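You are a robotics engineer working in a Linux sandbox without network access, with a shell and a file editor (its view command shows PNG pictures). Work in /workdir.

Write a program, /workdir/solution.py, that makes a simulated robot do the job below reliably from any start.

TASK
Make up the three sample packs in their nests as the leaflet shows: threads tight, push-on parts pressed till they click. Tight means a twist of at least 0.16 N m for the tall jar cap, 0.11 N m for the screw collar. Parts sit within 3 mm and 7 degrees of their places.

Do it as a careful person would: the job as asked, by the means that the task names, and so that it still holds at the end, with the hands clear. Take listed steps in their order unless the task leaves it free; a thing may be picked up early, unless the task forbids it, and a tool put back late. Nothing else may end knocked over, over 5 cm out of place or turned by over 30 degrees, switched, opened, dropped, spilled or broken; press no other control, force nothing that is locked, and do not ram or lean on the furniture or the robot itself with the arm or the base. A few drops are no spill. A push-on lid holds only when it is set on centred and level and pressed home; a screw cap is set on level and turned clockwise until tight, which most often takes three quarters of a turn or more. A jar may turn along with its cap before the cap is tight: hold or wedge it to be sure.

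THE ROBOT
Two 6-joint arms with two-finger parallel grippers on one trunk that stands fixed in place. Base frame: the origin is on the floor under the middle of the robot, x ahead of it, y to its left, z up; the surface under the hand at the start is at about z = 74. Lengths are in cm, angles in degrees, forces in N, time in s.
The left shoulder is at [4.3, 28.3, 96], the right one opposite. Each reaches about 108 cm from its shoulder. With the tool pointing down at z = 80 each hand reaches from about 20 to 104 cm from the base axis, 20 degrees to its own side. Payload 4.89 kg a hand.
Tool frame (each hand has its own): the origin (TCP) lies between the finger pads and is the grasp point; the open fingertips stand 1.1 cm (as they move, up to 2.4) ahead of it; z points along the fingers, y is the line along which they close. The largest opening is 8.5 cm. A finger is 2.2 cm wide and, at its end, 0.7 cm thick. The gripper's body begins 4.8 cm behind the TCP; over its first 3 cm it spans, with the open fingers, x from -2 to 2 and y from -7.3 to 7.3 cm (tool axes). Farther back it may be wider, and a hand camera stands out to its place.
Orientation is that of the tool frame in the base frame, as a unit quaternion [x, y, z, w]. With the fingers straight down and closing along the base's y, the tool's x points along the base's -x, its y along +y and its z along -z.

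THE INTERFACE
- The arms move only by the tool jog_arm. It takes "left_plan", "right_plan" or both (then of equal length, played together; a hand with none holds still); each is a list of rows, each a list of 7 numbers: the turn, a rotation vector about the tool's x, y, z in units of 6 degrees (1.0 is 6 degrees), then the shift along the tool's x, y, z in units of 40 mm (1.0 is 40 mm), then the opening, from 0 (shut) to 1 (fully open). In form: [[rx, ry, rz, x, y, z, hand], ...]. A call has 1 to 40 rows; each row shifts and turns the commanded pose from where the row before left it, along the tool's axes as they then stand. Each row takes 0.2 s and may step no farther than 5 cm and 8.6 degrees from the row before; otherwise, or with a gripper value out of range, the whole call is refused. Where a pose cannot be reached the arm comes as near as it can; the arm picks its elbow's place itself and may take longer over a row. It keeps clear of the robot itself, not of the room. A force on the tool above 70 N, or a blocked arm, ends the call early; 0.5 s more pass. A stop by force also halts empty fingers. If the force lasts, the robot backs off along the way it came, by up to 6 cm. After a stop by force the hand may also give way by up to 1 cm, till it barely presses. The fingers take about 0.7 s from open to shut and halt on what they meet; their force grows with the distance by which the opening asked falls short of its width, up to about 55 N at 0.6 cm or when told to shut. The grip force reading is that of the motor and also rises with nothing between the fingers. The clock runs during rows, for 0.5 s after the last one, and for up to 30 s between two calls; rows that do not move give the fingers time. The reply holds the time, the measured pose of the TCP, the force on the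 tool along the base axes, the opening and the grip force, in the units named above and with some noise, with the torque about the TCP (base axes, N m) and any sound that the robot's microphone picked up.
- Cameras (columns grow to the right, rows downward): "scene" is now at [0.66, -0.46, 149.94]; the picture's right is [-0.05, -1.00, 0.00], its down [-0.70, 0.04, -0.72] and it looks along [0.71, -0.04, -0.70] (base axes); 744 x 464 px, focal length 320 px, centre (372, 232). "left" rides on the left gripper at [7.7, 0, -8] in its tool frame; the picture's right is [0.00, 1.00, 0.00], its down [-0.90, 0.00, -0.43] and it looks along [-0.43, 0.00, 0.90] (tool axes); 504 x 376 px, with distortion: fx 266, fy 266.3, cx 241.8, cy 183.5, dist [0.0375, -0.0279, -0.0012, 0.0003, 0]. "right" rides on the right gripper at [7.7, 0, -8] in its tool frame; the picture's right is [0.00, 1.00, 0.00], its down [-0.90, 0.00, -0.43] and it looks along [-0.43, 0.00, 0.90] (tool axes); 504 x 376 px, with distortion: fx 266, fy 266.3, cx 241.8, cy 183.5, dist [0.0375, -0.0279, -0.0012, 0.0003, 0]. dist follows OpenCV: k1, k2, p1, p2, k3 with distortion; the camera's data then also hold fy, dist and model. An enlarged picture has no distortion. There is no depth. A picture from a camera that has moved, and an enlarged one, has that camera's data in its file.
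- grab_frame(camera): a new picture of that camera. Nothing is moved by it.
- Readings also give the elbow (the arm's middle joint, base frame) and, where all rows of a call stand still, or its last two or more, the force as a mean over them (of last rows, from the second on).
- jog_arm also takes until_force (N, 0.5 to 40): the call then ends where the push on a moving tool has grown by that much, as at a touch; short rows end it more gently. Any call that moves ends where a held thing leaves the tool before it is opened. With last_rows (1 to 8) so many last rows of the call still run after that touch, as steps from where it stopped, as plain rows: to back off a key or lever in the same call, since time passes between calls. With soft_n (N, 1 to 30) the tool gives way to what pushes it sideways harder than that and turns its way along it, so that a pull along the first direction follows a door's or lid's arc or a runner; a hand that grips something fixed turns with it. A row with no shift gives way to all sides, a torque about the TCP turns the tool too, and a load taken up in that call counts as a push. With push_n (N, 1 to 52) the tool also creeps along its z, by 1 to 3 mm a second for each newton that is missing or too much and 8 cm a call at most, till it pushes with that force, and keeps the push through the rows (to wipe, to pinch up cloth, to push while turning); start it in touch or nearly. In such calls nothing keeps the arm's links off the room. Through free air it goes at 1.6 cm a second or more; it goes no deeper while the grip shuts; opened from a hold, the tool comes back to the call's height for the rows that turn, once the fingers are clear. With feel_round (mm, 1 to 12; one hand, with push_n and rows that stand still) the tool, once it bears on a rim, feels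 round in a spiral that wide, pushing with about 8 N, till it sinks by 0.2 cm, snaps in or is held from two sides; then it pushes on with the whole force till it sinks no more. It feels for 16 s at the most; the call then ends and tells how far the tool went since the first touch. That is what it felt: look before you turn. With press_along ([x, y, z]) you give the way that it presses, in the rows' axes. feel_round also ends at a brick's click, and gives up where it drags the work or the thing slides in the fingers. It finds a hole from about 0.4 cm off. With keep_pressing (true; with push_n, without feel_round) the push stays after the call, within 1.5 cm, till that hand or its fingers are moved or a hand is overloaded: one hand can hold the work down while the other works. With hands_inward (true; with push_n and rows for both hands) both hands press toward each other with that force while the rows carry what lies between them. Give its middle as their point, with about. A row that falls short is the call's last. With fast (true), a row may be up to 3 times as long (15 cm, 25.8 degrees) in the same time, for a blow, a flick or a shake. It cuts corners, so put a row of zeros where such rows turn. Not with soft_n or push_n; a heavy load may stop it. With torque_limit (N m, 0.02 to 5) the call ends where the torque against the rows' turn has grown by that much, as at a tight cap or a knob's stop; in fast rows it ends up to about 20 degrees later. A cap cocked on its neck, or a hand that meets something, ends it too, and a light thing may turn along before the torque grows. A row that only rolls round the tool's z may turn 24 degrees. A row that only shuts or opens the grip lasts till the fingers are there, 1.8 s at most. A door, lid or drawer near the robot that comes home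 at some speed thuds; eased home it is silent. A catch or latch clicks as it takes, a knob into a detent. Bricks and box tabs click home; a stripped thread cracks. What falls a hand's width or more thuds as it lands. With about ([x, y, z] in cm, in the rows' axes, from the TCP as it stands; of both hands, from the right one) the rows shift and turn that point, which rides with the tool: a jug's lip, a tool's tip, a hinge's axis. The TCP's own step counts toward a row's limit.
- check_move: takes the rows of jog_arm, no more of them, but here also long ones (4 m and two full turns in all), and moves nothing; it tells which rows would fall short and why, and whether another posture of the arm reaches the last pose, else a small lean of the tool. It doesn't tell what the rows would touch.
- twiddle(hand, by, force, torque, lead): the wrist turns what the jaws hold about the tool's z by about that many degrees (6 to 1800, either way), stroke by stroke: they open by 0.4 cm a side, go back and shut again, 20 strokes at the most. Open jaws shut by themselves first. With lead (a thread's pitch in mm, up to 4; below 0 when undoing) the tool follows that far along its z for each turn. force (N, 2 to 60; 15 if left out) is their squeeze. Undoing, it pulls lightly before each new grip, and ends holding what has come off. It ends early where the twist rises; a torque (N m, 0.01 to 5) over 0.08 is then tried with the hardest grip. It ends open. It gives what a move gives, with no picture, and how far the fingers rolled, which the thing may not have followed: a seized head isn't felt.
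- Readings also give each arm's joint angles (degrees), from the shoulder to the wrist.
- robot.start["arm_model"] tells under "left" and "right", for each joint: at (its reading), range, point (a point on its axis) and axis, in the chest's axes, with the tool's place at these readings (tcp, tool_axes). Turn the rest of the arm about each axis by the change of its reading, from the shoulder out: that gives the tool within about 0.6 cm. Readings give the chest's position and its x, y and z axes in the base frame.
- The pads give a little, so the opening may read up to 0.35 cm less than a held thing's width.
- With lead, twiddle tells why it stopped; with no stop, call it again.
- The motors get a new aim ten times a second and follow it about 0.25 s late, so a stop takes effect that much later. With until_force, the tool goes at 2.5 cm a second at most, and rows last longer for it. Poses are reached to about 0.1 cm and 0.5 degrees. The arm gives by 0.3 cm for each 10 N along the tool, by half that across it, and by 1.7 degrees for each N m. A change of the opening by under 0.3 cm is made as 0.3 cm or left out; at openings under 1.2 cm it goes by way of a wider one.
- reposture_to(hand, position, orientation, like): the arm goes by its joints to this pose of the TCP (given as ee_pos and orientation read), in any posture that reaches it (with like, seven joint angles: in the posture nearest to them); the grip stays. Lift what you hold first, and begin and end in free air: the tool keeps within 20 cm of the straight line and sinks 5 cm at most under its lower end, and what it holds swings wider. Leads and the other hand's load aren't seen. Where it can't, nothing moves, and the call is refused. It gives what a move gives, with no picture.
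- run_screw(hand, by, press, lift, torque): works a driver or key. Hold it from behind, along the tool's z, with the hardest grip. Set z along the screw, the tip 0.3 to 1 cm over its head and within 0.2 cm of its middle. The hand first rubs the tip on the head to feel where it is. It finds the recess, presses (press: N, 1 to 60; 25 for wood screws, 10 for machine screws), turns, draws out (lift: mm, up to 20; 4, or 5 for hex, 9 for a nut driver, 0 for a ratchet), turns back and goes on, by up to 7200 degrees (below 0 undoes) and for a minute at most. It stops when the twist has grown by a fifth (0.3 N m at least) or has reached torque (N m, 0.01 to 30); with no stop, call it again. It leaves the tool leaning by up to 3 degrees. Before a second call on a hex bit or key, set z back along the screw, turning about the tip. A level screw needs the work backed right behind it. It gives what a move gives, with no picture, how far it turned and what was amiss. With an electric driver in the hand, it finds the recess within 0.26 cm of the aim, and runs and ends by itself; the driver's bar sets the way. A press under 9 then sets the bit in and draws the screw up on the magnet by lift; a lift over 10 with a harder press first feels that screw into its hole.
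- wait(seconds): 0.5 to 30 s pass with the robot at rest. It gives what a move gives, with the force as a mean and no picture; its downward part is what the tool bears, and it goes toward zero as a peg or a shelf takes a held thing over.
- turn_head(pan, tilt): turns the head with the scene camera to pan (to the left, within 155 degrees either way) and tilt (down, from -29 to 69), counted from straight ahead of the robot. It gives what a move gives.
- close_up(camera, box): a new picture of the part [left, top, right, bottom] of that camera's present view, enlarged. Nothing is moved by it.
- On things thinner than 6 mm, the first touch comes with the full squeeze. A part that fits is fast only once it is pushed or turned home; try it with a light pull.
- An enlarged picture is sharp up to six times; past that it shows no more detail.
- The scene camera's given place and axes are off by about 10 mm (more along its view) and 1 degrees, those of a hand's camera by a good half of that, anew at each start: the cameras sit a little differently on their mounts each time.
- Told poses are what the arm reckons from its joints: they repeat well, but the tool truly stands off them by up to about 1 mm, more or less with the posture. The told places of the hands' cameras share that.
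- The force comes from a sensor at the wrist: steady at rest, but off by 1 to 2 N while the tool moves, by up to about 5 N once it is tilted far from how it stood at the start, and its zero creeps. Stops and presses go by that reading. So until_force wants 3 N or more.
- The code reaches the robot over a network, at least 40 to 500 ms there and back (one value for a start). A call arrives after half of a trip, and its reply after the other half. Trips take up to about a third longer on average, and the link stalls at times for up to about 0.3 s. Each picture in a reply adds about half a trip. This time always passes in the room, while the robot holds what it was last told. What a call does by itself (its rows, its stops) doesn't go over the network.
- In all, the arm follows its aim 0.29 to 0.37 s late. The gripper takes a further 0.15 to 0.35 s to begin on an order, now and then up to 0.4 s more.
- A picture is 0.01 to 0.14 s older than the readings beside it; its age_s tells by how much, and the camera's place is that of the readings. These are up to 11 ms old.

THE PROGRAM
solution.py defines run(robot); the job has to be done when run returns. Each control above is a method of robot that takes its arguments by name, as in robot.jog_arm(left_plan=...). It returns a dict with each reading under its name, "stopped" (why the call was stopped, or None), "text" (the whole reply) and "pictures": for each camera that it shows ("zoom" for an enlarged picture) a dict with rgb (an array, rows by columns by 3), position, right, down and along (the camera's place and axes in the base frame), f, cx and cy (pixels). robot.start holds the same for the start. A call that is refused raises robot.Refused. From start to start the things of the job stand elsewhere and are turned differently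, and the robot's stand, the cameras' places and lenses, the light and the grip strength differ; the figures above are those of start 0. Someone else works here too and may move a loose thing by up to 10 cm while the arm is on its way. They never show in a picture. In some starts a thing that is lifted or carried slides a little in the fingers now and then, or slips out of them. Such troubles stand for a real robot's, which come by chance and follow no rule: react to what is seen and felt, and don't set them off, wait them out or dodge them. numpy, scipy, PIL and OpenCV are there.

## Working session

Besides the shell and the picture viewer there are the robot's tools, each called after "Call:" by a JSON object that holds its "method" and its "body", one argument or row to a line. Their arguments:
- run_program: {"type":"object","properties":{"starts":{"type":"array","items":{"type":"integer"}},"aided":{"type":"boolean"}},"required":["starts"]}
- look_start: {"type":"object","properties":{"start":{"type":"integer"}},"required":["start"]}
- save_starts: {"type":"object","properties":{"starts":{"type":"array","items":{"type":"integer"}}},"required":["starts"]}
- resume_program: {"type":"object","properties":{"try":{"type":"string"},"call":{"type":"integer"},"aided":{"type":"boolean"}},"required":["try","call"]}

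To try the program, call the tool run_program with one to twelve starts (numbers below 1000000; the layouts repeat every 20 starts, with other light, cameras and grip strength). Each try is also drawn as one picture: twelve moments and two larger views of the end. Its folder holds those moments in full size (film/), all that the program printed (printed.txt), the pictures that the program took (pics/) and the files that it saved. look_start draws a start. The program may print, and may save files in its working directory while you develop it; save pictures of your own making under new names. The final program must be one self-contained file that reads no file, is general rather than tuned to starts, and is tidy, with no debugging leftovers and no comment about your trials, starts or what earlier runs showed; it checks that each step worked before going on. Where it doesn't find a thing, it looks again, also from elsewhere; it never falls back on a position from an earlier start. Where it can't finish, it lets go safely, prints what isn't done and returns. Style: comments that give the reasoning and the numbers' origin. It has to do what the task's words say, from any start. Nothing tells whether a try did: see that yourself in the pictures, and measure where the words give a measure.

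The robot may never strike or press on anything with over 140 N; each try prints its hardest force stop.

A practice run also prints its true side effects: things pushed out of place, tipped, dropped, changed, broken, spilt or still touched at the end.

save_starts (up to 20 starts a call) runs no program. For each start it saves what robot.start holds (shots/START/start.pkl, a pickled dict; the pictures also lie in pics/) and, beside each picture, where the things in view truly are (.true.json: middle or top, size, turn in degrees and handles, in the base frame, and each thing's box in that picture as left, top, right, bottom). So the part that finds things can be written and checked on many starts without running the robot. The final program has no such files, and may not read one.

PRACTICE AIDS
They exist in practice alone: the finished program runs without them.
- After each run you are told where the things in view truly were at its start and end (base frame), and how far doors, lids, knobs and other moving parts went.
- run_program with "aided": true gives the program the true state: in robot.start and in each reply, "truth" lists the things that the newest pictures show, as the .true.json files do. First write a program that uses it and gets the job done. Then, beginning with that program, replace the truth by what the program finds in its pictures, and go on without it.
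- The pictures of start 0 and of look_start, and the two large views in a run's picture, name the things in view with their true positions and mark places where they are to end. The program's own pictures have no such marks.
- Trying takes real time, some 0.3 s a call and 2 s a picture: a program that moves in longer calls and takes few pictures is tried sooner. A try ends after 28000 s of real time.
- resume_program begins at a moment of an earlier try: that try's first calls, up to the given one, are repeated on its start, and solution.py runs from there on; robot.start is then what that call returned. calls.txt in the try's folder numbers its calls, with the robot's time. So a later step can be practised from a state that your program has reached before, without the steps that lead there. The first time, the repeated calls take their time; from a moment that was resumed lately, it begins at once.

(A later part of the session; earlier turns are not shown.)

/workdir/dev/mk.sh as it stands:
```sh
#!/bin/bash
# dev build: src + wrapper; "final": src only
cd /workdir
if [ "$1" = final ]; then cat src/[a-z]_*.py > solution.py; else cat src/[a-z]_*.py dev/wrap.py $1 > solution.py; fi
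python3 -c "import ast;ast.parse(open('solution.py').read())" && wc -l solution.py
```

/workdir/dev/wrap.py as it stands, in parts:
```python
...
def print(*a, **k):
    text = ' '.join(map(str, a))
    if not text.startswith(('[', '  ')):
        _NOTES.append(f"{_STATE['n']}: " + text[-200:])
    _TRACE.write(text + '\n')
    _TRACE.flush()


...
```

Call:
{"method": "run_program", "body": {
  "starts": [50001,50002,50003,50005,50007,50008,50009,50011,50012,50013,50014,50017]
}}

```text
start 50001: the program ran to its end; ended at 674 s after 376 calls; force stops 0; side effects: none; picture: runs/044_start50001/film.png
truly, at the start (base frame, cm): square jar middle [52.4, 20.0, 76.3], turned -69.0 degrees; refill pod middle [76.3, -8.7, 76.2], turned 98.0 degrees; sealing disc middle [50.6, 37.5, 75.0], turned -171.0 degrees; square bottle middle [46.5, -50.6, 78.0], turned 17.0 degrees; dip tube pump middle [81.5, -35.2, 79.2], turned -116.0 degrees; airless barrel middle [38.4, -32.1, 77.9], turned -135.0 degrees; follower piston middle [69.5, -42.5, 74.8], turned -136.0 degrees; tall jar cap middle [66.6, 13.8, 75.5], turned 99.0 degrees; screw collar middle [72.7, -18.5, 74.9], turned -65.0 degrees; spout head middle [62.8, -36.7, 75.0], turned -122.0 degrees; airless pump middle [61.7, -43.5, 75.8], turned -118.0 degrees; airless actuator middle [67.4, 22.2, 74.8], turned -137.0 degrees; blue overcap middle [67.9, 39.0, 75.5], turned 173.0 degrees; dip tube stand middle [81.5, -35.2, 77.6], turned -116.0 degrees
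truly, at the end (base frame, cm): square jar middle [63.5, -0.4, 77.7], turned -92.0 degrees; refill pod middle [63.5, -0.4, 78.2], turned 114.0 degrees; sealing disc middle [63.5, -0.4, 80.8], turned 158.0 degrees; square bottle middle [63.5, -9.0, 79.4], turned -92.0 degrees; dip tube pump middle [63.5, -9.0, 81.4], turned -103.0 degrees; airless barrel middle [63.5, -17.6, 79.3], turned -91.0 degrees; tall jar cap middle [63.5, -0.4, 80.7], turned -90.0 degrees; screw collar middle [63.5, -9.0, 83.0], turned -43.0 degrees; spout head middle [62.6, -9.0, 86.0], turned -90.0 degrees; airless pump middle [63.5, -17.6, 84.1], turned -103.0 degrees; airless actuator middle [63.5, -17.6, 85.9], turned -167.0 degrees; blue overcap middle [63.5, -17.6, 85.8], turned 128.0 degrees
all three packs are made up

start 50002: the program ran to its end; ended at 770 s after 403 calls; force stops 0; side effects: none; picture: runs/044_start50002/film.png
truly, at the start (base frame, cm): square jar middle [52.3, 42.1, 76.3], turned -100.0 degrees; refill pod middle [83.6, 45.2, 76.2], turned 175.0 degrees; sealing disc middle [63.1, 16.7, 75.0], turned 114.0 degrees; square bottle middle [70.5, -15.5, 78.0], turned 174.0 degrees; dip tube pump middle [81.9, -22.9, 79.2], turned -85.0 degrees; airless barrel middle [74.2, -41.8, 77.9], turned -127.0 degrees; follower piston middle [52.2, -5.7, 74.8], turned -21.0 degrees; tall jar cap middle [71.0, 45.7, 75.5], turned 64.0 degrees; screw collar middle [69.8, -35.0, 74.9], turned -115.0 degrees; spout head middle [61.2, -4.5, 75.0], turned 18.0 degrees; airless pump middle [86.2, -33.5, 75.8], turned -3.0 degrees; airless actuator middle [65.8, 32.6, 74.8], turned 79.0 degrees; blue overcap middle [80.8, 57.2, 75.5], turned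 -36.0 degrees; dip tube stand middle [81.9, -22.9, 77.6], turned -85.0 degrees
truly, at the end (base frame, cm): square jar middle [73.5, 14.6, 77.7], turned -92.0 degrees; refill pod middle [73.5, 14.6, 78.2], turned 158.0 degrees; sealing disc middle [73.5, 14.6, 80.8], turned 113.0 degrees; square bottle middle [73.5, 6.0, 79.4], turned -92.0 degrees; dip tube pump middle [73.5, 6.0, 81.4], turned -61.0 degrees; airless barrel middle [73.5, -2.6, 79.3], turned -91.0 degrees; tall jar cap middle [73.5, 14.6, 80.7], turned -138.0 degrees; screw collar middle [73.5, 6.0, 83.0], turned -77.0 degrees; spout head middle [72.7, 6.0, 86.0], turned -89.0 degrees; airless pump middle [73.5, -2.6, 84.1], turned 27.0 degrees; airless actuator middle [73.5, -2.6, 85.9], turned 47.0 degrees; blue overcap middle [73.5, -2.6, 85.8], turned -81.0 degrees
all three packs are made up

start 50003: the program ran to its end; ended at 850 s after 405 calls; force stops 0; side effects: none; picture: runs/044_start50003/film.png
truly, at the start (base frame, cm): square jar middle [87.8, 27.8, 76.3], turned 150.0 degrees; refill pod middle [53.3, -7.5, 76.2], turned 10.0 degrees; sealing disc middle [75.6, 15.4, 75.0], turned -35.0 degrees; square bottle middle [54.8, -35.7, 78.0], turned 40.0 degrees; dip tube pump middle [78.0, -39.9, 79.2], turned -51.0 degrees; airless barrel middle [87.6, -33.1, 77.9], turned 179.0 degrees; follower piston middle [87.7, -55.8, 74.8], turned -163.0 degrees; tall jar cap middle [62.6, 33.6, 75.5], turned -24.0 degrees; screw collar middle [64.5, -8.3, 74.9], turned -172.0 degrees; spout head middle [64.6, -1.9, 75.0], turned 11.0 degrees; airless pump middle [81.0, -48.5, 75.8], turned 60.0 degrees; airless actuator middle [59.4, -5.3, 74.8], turned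 -73.0 degrees; blue overcap middle [80.9, -12.4, 75.5], turned -177.0 degrees; dip tube stand middle [78.0, -39.9, 77.6], turned -51.0 degrees
truly, at the end (base frame, cm): square jar middle [73.5, -0.4, 77.7], turned -92.0 degrees; refill pod middle [73.5, -0.4, 78.2], turned 10.0 degrees; sealing disc middle [73.6, -0.4, 80.7], turned -51.0 degrees; square bottle middle [73.5, -9.0, 79.4], turned -91.0 degrees; airless barrel middle [73.5, -17.6, 79.3], turned -90.0 degrees; tall jar cap middle [73.5, -0.4, 80.7], turned 135.0 degrees; screw collar middle [73.5, -9.0, 83.0], turned -164.0 degrees; spout head middle [72.7, -9.0, 86.0], turned -91.0 degrees; airless pump middle [73.5, -17.6, 84.1], turned 74.0 degrees; airless actuator middle [73.5, -17.6, 85.9], turned -89.0 degrees; blue overcap middle [73.5, -17.6, 85.8], turned 166.0 degrees
all three packs are made up

start 50005: the program ran to its end; ended at 702 s after 382 calls; force stops 0; side effects: none; picture: runs/044_start50005/film.png
truly, at the start (base frame, cm): square jar middle [45.1, -0.4, 76.3], turned 57.0 degrees; refill pod middle [73.3, 41.2, 76.2], turned -80.0 degrees; sealing disc middle [54.0, 11.9, 75.0], turned 112.0 degrees; square bottle middle [71.4, -14.7, 78.0], turned -55.0 degrees; dip tube pump middle [66.7, -36.9, 79.2], turned -101.0 degrees; airless barrel middle [50.5, -52.7, 77.9], turned 172.0 degrees; follower piston middle [74.5, -25.9, 74.8], turned -137.0 degrees; tall jar cap middle [71.4, 7.7, 75.5], turned 149.0 degrees; screw collar middle [60.5, -54.2, 74.9], turned -21.0 degrees; spout head middle [62.4, -46.3, 75.0], turned -142.0 degrees; airless pump middle [68.6, -28.3, 75.8], turned -159.0 degrees; airless actuator middle [58.3,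 22.7, 74.8], turned -130.0 degrees; blue overcap middle [73.2, 30.1, 75.5], turned -107.0 degrees; dip tube stand middle [66.7, -36.9, 77.6], turned -101.0 degrees; leaflet middle [89.0, -6.8, 87.3], turned -91.0 degrees
truly, at the end (base frame, cm): square jar middle [63.5, -0.4, 77.7], turned -92.0 degrees; refill pod middle [63.5, -0.4, 78.2], turned -110.0 degrees; sealing disc middle [63.5, -0.4, 80.8], turned 95.0 degrees; square bottle middle [63.5, -9.0, 79.4], turned -91.0 degrees; dip tube pump middle [63.5, -9.0, 81.4], turned -72.0 degrees; airless barrel middle [63.5, -17.6, 79.3], turned -90.0 degrees; tall jar cap middle [63.5, -0.4, 80.7], turned -52.0 degrees; screw collar middle [63.5, -9.0, 83.0], turned 28.0 degrees; spout head middle [62.6, -9.0, 86.0], turned -89.0 degrees; airless pump middle [63.5, -17.6, 84.1], turned -145.0 degrees; airless actuator middle [63.5, -17.6, 85.9], turned -163.0 degrees; blue overcap middle [63.5, -17.6, 85.8], turned -137.0 degrees
all three packs are made up

start 50007: the program ran to its end; ended at 780 s after 390 calls; force stops 0; side effects: none; picture: runs/044_start50007/film.png
truly, at the start (base frame, cm): square jar middle [54.8, -0.9, 76.3], turned 152.0 degrees; refill pod middle [73.3, 24.0, 76.2], turned 155.0 degrees; sealing disc middle [83.6, 31.3, 75.0], turned 153.0 degrees; square bottle middle [51.2, -29.0, 78.0], turned -177.0 degrees; dip tube pump middle [70.3, -20.7, 79.2], turned -70.0 degrees; airless barrel middle [94.6, -31.0, 77.9], turned 127.0 degrees; tall jar cap middle [83.4, 42.7, 75.5], turned -178.0 degrees; screw collar middle [77.6, -18.6, 74.9], turned 40.0 degrees; spout head middle [81.0, -8.5, 75.0], turned 55.0 degrees; airless pump middle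 [55.9, -10.2, 75.8], turned -160.0 degrees; airless actuator middle [76.6, 6.2, 74.8], turned -126.0 degrees; blue overcap middle [61.2, 34.6, 75.5], turned -69.0 degrees; dip tube stand middle [70.3, -20.7, 77.6], turned -70.0 degrees
truly, at the end (base frame, cm): square jar middle [68.5, 9.6, 77.7], turned -92.0 degrees; refill pod middle [68.5, 9.6, 78.2], turned 137.0 degrees; sealing disc middle [68.5, 9.5, 80.8], turned 136.0 degrees; square bottle middle [68.5, 1.0, 79.4], turned -92.0 degrees; dip tube pump middle [68.5, 1.0, 81.4], turned -56.0 degrees; airless barrel middle [68.5, -7.6, 79.3], turned -88.0 degrees; tall jar cap middle [68.5, 9.6, 80.7], turned -19.0 degrees; screw collar middle [68.5, 1.0, 83.0], turned 62.0 degrees; spout head middle [67.6, 1.0, 86.0], turned -89.0 degrees; airless pump middle [68.5, -7.6, 84.1], turned -160.0 degrees; airless actuator middle [68.5, -7.6, 85.9], turned -142.0 degrees; blue overcap middle [68.5, -7.6, 85.8], turned -99.0 degrees
all three packs are made up

start 50008: the program ran to its end; ended at 888 s after 394 calls; force stops 0; side effects: none; picture: runs/044_start50008/film.png
truly, at the start (base frame, cm): square jar middle [68.4, 38.6, 76.3], turned -98.0 degrees; refill pod middle [51.4, -2.6, 76.2], turned -58.0 degrees; sealing disc middle [51.1, 18.4, 75.0], turned 149.0 degrees; square bottle middle [76.6, -25.8, 78.0], turned 2.0 degrees; dip tube pump middle [74.0, -16.8, 79.2], turned -113.0 degrees; airless barrel middle [48.4, -39.4, 77.9], turned -143.0 degrees; follower piston middle [64.4, -35.6, 74.8], turned 124.0 degrees; tall jar cap middle [79.7, 27.3, 75.5], turned 100.0 degrees; screw collar middle [66.3, -44.8, 74.9], turned 96.0 degrees; spout head middle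 [74.9, -33.0, 75.0], turned 155.0 degrees; airless pump middle [47.6, -25.5, 75.8], turned -52.0 degrees; airless actuator middle [74.8, 9.5, 74.8], turned 34.0 degrees; blue overcap middle [55.8, 37.4, 75.5], turned 41.0 degrees; dip tube stand middle [74.0, -16.8, 77.6], turned -113.0 degrees; leaflet middle [92.5, -1.9, 87.3], turned -92.0 degrees
truly, at the end (base frame, cm): square jar middle [63.5, 14.6, 77.7], turned -92.0 degrees; square bottle middle [63.5, 6.0, 79.4], turned -92.0 degrees; dip tube pump middle [63.5, 6.0, 81.4], turned -86.0 degrees; airless barrel middle [63.5, -2.6, 79.3], turned -89.0 degrees; tall jar cap middle [63.5, 14.6, 80.7], turned -86.0 degrees; screw collar middle [63.5, 6.0, 83.0], turned 148.0 degrees; spout head middle [62.6, 6.0, 86.0], turned -90.0 degrees; airless pump middle [63.5, -2.6, 84.1], turned -38.0 degrees; airless actuator middle [63.5, -2.6, 85.9], turned 15.0 degrees; blue overcap middle [63.5, -2.6, 85.8], turned 11.0 degrees
trying again: the square jar is not where it was
all three packs are made up

start 50009: the program ran to its end; ended at 757 s after 399 calls; force stops 0; side effects: none; picture: runs/044_start50009/film.png
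truly, at the start (base frame, cm): square jar middle [82.1, 14.3, 76.3], turned 175.0 degrees; refill pod middle [63.0, -3.2, 76.2], turned 64.0 degrees; sealing disc middle [66.9, 7.0, 75.0], turned 162.0 degrees; square bottle middle [59.5, -45.7, 78.0], turned 42.0 degrees; dip tube pump middle [74.7, -30.7, 79.2], turned -74.0 degrees; airless barrel middle [56.7, -33.1, 77.9], turned -139.0 degrees; follower piston middle [58.8, -24.4, 74.8], turned 44.0 degrees; tall jar cap middle [65.6, 17.0, 75.5], turned -38.0 degrees; screw collar middle [82.6, -16.5, 74.9], turned -159.0 degrees; spout head middle [89.0, -39.2, 75.0], turned -74.0 degrees; airless pump middle [63.3, -33.3, 75.8], turned 90.0 degrees; airless actuator middle [76.3, 22.1, 74.8], turned -96.0 degrees; blue overcap middle [77.1, 37.1, 75.5], turned 158.0 degrees; dip tube stand middle [74.7, -30.7, 77.6], turned -74.0 degrees
truly, at the end (base frame, cm): square jar middle [73.5, -0.4, 77.7], turned -91.0 degrees; refill pod middle [73.5, -0.4, 78.2], turned 65.0 degrees; sealing disc middle [73.5, -0.4, 80.7], turned 162.0 degrees; square bottle middle [73.5, -9.0, 79.4], turned -92.0 degrees; dip tube pump middle [73.5, -9.0, 81.4], turned -62.0 degrees; airless barrel middle [73.5, -17.6, 79.3], turned -91.0 degrees; follower piston middle [73.4, -17.7, 76.6], turned 43.0 degrees; tall jar cap middle [73.5, -0.4, 80.7], turned 136.0 degrees; screw collar middle [73.5, -9.0, 83.0], turned -138.0 degrees; spout head middle [72.6, -9.0, 86.0], turned -90.0 degrees; airless pump middle [73.5, -17.6, 84.1], turned 105.0 degrees; airless actuator middle [73.5, -17.6, 85.9], turned -130.0 degrees; blue overcap middle [73.5, -17.6, 85.8], turned 114.0 degrees
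all three packs are made up

start 50011: the program ran to its end; ended at 707 s after 393 calls; force stops 0; side effects: none; picture: runs/044_start50011/film.png
truly, at the start (base frame, cm): square jar middle [57.7, 22.3, 76.3], turned -172.0 degrees; refill pod middle [80.9, -6.5, 76.2], turned -80.0 degrees; sealing disc middle [79.3, 12.5, 75.0], turned 60.0 degrees; square bottle middle [52.3, 4.0, 78.0], turned -148.0 degrees; dip tube pump middle [71.6, -19.7, 79.2], turned -78.0 degrees; airless barrel middle [81.7, -31.7, 77.9], turned 151.0 degrees; follower piston middle [59.6, -22.7, 74.8], turned -115.0 degrees; tall jar cap middle [70.0, 55.9, 75.5], turned 25.0 degrees; screw collar middle [73.7, -40.8, 74.9], turned -128.0 degrees; spout head middle [57.0, -38.8, 75.0], turned -159.0 degrees; airless pump middle [56.5, -11.5, 75.8], turned 99.0 degrees; airless actuator middle [70.3, 36.9, 74.8], turned 61.0 degrees; blue overcap middle [68.0, 30.1, 75.5], turned 28.0 degrees; dip tube stand middle [71.6, -19.7, 77.6], turned -78.0 degrees
truly, at the end (base frame, cm): square jar middle [68.5, 14.6, 77.7], turned -92.0 degrees; refill pod middle [68.5, 14.6, 78.2], turned -68.0 degrees; sealing disc middle [68.5, 14.6, 80.8], turned 58.0 degrees; square bottle middle [68.5, 6.0, 79.4], turned -92.0 degrees; dip tube pump middle [68.6, 6.0, 81.4], turned -50.0 degrees; airless barrel middle [68.6, -2.6, 79.3], turned -94.0 degrees; tall jar cap middle [68.5, 14.6, 80.7], turned -176.0 degrees; screw collar middle [68.5, 6.0, 83.0], turned -91.0 degrees; spout head middle [67.7, 6.0, 86.0], turned -89.0 degrees; airless pump middle [68.6, -2.6, 84.1], turned 114.0 degrees; airless actuator middle [68.6, -2.6, 85.9], turned 33.0 degrees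; blue overcap middle [68.6, -2.6, 85.8], turned 1.0 degrees
all three packs are made up

start 50012: the program ran to its end; ended at 692 s after 385 calls; force stops 0; side effects: none; picture: runs/044_start50012/film.png
truly, at the start (base frame, cm): square jar middle [48.3, 21.8, 76.3], turned 14.0 degrees; refill pod middle [70.9, 19.3, 76.2], turned -34.0 degrees; sealing disc middle [74.0, 7.0, 75.0], turned 177.0 degrees; square bottle middle [57.8, -39.2, 78.0], turned -100.0 degrees; dip tube pump middle [75.6, -28.0, 79.2], turned -119.0 degrees; airless barrel middle [51.6, -27.5, 77.9], turned 84.0 degrees; follower piston middle [45.0, -30.2, 74.8], turned -137.0 degrees; tall jar cap middle [77.7, 30.3, 75.5], turned 36.0 degrees; screw collar middle [68.0, -23.4, 74.9], turned -42.0 degrees; spout head middle [43.1, -9.1, 75.0], turned -156.0 degrees; airless pump middle [54.9, -13.4, 75.8], turned 37.0 degrees; airless actuator middle [51.7, 13.5, 74.8], turned 123.0 degrees; blue overcap middle [60.2, 43.6, 75.5], turned -21.0 degrees; dip tube stand middle [75.6, -28.0, 77.6], turned -119.0 degrees; approved bin middle [93.2, -53.0, 77.7], turned -92.0 degrees; leaflet middle [88.5, -0.6, 87.3], turned -93.0 degrees
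truly, at the end (base frame, cm): square jar middle [63.5, 9.6, 77.7], turned -92.0 degrees; refill pod middle [63.5, 9.6, 78.2], turned -63.0 degrees; sealing disc middle [63.5, 9.6, 80.8], turned 175.0 degrees; square bottle middle [63.5, 1.0, 79.4], turned -92.0 degrees; dip tube pump middle [63.5, 1.0, 81.4], turned -90.0 degrees; airless barrel middle [63.5, -7.6, 79.3], turned -91.0 degrees; tall jar cap middle [63.5, 9.6, 80.7], turned -168.0 degrees; screw collar middle [63.5, 1.0, 83.0], turned -4.0 degrees; spout head middle [62.6, 1.0, 86.0], turned -89.0 degrees; airless pump middle [63.5, -7.6, 84.1], turned 37.0 degrees; airless actuator middle [63.5, -7.6, 85.9], turned 106.0 degrees; blue overcap middle [63.5, -7.6, 85.8], turned -65.0 degrees
trying again: the refill pod is not where it was
all three packs are made up

start 50013: the program ran to its end; ended at 824 s after 410 calls; force stops 0; side effects: none; picture: runs/044_start50013/film.png
truly, at the start (base frame, cm): square jar middle [68.1, 4.8, 76.3], turned -2.0 degrees; refill pod middle [83.8, 24.2, 76.2], turned -125.0 degrees; sealing disc middle [65.5, 27.8, 75.0], turned 164.0 degrees; square bottle middle [99.7, -38.4, 78.0], turned -97.0 degrees; dip tube pump middle [75.4, -21.4, 79.2], turned -96.0 degrees; airless barrel middle [70.7, -40.5, 77.9], turned -89.0 degrees; follower piston middle [85.7, -35.2, 74.8], turned 19.0 degrees; tall jar cap middle [61.4, 41.9, 75.5], turned -159.0 degrees; screw collar middle [68.2, -8.7, 74.9], turned -177.0 degrees; spout head middle [87.4, -11.3, 75.0], turned -172.0 degrees; airless pump middle [68.3, -28.9, 75.8], turned 91.0 degrees; airless actuator middle [58.2, 17.5, 74.8], turned -29.0 degrees; blue overcap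 middle [75.9, 33.0, 75.5], turned 153.0 degrees; dip tube stand middle [75.4, -21.4, 77.6], turned -96.0 degrees
truly, at the end (base frame, cm): square jar middle [78.5, 9.6, 77.7], turned -92.0 degrees; refill pod middle [78.5, 9.6, 78.2], turned -142.0 degrees; sealing disc middle [78.5, 9.6, 80.7], turned 151.0 degrees; square bottle middle [78.5, 1.0, 79.4], turned -92.0 degrees; airless barrel middle [78.5, -7.6, 79.3], turned -90.0 degrees; tall jar cap middle [78.5, 9.6, 80.7], turned -3.0 degrees; screw collar middle [78.5, 1.0, 83.0], turned -155.0 degrees; spout head middle [77.7, 1.0, 86.0], turned -89.0 degrees; airless pump middle [78.5, -7.6, 84.1], turned 107.0 degrees; airless actuator middle [78.5, -7.6, 85.9], turned -44.0 degrees; blue overcap middle [78.5, -7.6, 85.8], turned 123.0 degrees
trying again: the square jar is not where it was
all three packs are made up

start 50014: the program ran to its end; ended at 1001 s after 421 calls; force stops 0; side effects: none; picture: runs/044_start50014/film.png
truly, at the start (base frame, cm): square jar middle [47.1, -2.4, 76.3], turned -100.0 degrees; refill pod middle [69.6, 25.6, 76.2], turned -18.0 degrees; sealing disc middle [49.4, 18.6, 75.0], turned 39.0 degrees; square bottle middle [71.8, -11.4, 78.0], turned 82.0 degrees; dip tube pump middle [76.4, -39.9, 79.2], turned -55.0 degrees; airless barrel middle [53.3, -20.8, 77.9], turned 59.0 degrees; follower piston middle [49.8, -11.6, 74.8], turned -99.0 degrees; tall jar cap middle [61.9, 21.1, 75.5], turned 179.0 degrees; screw collar middle [88.7, -44.3, 74.9], turned -88.0 degrees; spout head middle [64.5, -27.9, 75.0], turned 155.0 degrees; airless pump middle [59.0, -31.8, 75.8], turned -2.0 degrees; airless actuator middle [52.9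, 5.2, 74.8], turned 67.0 degrees; blue overcap middle [87.3, 27.0, 75.5], turned 23.0 degrees; dip tube stand middle [76.4, -39.9, 77.6], turned -55.0 degrees
truly, at the end (base frame, cm): square jar middle [63.5, -0.4, 77.7], turned -92.0 degrees; refill pod middle [63.5, -0.4, 78.2], turned -48.0 degrees; sealing disc middle [63.5, -0.4, 80.8], turned 23.0 degrees; square bottle middle [63.5, -9.0, 79.4], turned -91.0 degrees; dip tube pump middle [63.5, -8.9, 81.4], turned -27.0 degrees; airless barrel middle [63.5, -17.6, 79.3], turned -90.0 degrees; tall jar cap middle [63.5, -0.4, 80.7], turned -23.0 degrees; screw collar middle [63.5, -9.0, 83.0], turned -51.0 degrees; spout head middle [62.6, -9.0, 86.0], turned -89.0 degrees; airless pump middle [63.5, -17.6, 84.1], turned 12.0 degrees; airless actuator middle [63.5, -17.6, 85.9], turned 52.0 degrees; blue overcap middle [63.5, -17.6, 85.8], turned -23.0 degrees
all three packs are made up

start 50017: the program ran to its end; ended at 753 s after 395 calls; force stops 0; side effects: none; picture: runs/044_start50017/film.png
truly, at the start (base frame, cm): square jar middle [56.1, 35.8, 76.3], turned 42.0 degrees; refill pod middle [78.1, -5.1, 76.2], turned -91.0 degrees; sealing disc middle [77.6, 24.8, 75.0], turned -73.0 degrees; square bottle middle [47.9, -10.7, 78.0], turned -67.0 degrees; dip tube pump middle [65.4, -33.4, 79.2], turned -121.0 degrees; airless barrel middle [55.5, -50.9, 77.9], turned 31.0 degrees; follower piston middle [57.6, -32.6, 74.8], turned 122.0 degrees; tall jar cap middle [67.2, 22.2, 75.5], turned 157.0 degrees; screw collar middle [60.6, -14.9, 74.9], turned 179.0 degrees; spout head middle [77.8, -14.0, 75.0], turned -86.0 degrees; airless pump middle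 [87.2, -35.6, 75.8], turned 44.0 degrees; airless actuator middle [43.7, 14.3, 74.8], turned -80.0 degrees; blue overcap middle [84.1, 32.3, 75.5], turned 157.0 degrees; dip tube stand middle [65.4, -33.4, 77.6], turned -121.0 degrees; leaflet middle [97.4, 2.7, 87.3], turned -91.0 degrees
truly, at the end (base frame, cm): square jar middle [68.5, 9.6, 77.7], turned -92.0 degrees; refill pod middle [68.5, 9.6, 78.2], turned -78.0 degrees; sealing disc middle [68.5, 9.6, 80.8], turned -87.0 degrees; square bottle middle [68.5, 1.0, 79.4], turned -92.0 degrees; dip tube pump middle [68.5, 1.0, 81.4], turned -93.0 degrees; airless barrel middle [68.5, -7.6, 79.3], turned -91.0 degrees; tall jar cap middle [68.5, 9.6, 80.7], turned -30.0 degrees; screw collar middle [68.5, 1.0, 83.0], turned -160.0 degrees; spout head middle [67.6, 1.0, 86.0], turned -89.0 degrees; airless pump middle [68.5, -7.6, 84.1], turned 58.0 degrees; airless actuator middle [68.5, -7.6, 85.9], turned -93.0 degrees; blue overcap middle [68.5, -7.6, 85.8], turned 125.0 degrees
all three packs are made up
```

```bash
cd /workdir; diff <(sed -n '1,/development wrapper/p' runs/043_start322/solution.py | head -n -2) solution.py | head; sed -n '/development wrapper/,$p' runs/043_start322/solution.py | diff - <(tail -n +2 dev/wrap.py) | head; python3 - <<'E'
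import pickle
L=pickle.load(open('/workdir/runs/043_start322/log.pkl','rb'))
for n in (93,383):
    name,kw,r=L[n]; plan=kw.get('left_plan') or kw.get('right_plan')
    print(n,name,{k:v for k,v in kw.items() if 'plan' not in k},'openings asked',sorted({round(p[6],3) for p in plan}),r['stopped'])
E
```

```text
1929d1928
< 
0a1
> 
93 jog_arm {} openings asked [0.0] stopped in row 13 (right hand): the held thing left the tool; the commanded pose is now the measured one
383 jog_arm {} openings asked [0.0] stopped in row 9 (right hand): the held thing left the tool; the commanded pose is now the measured one
```

View /workdir/runs/044_start50008/film.png

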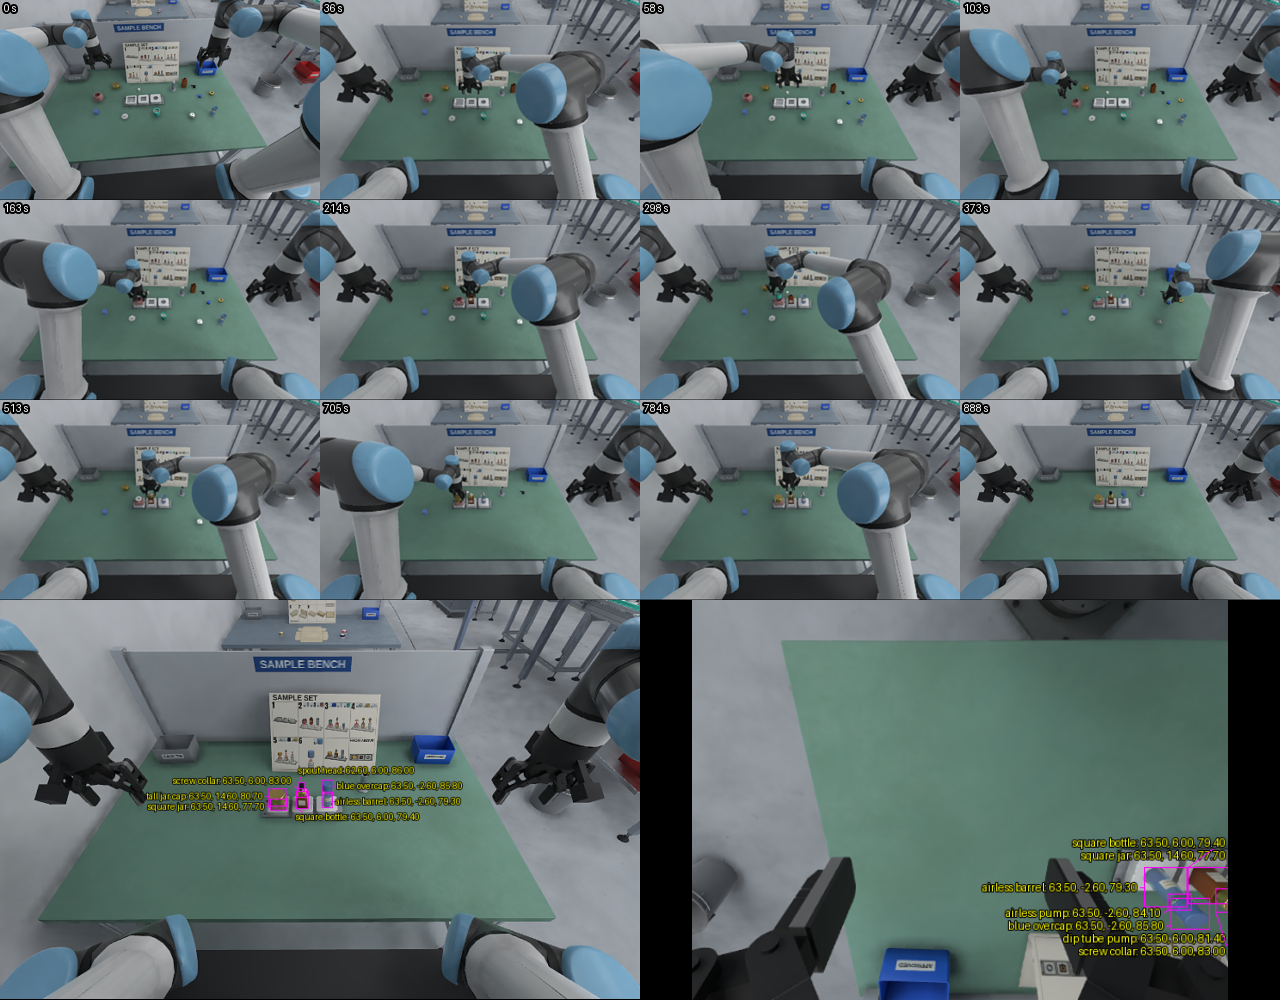

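```bash
cd /workdir; dev/mk.sh
```

```text
2091 solution.py
```

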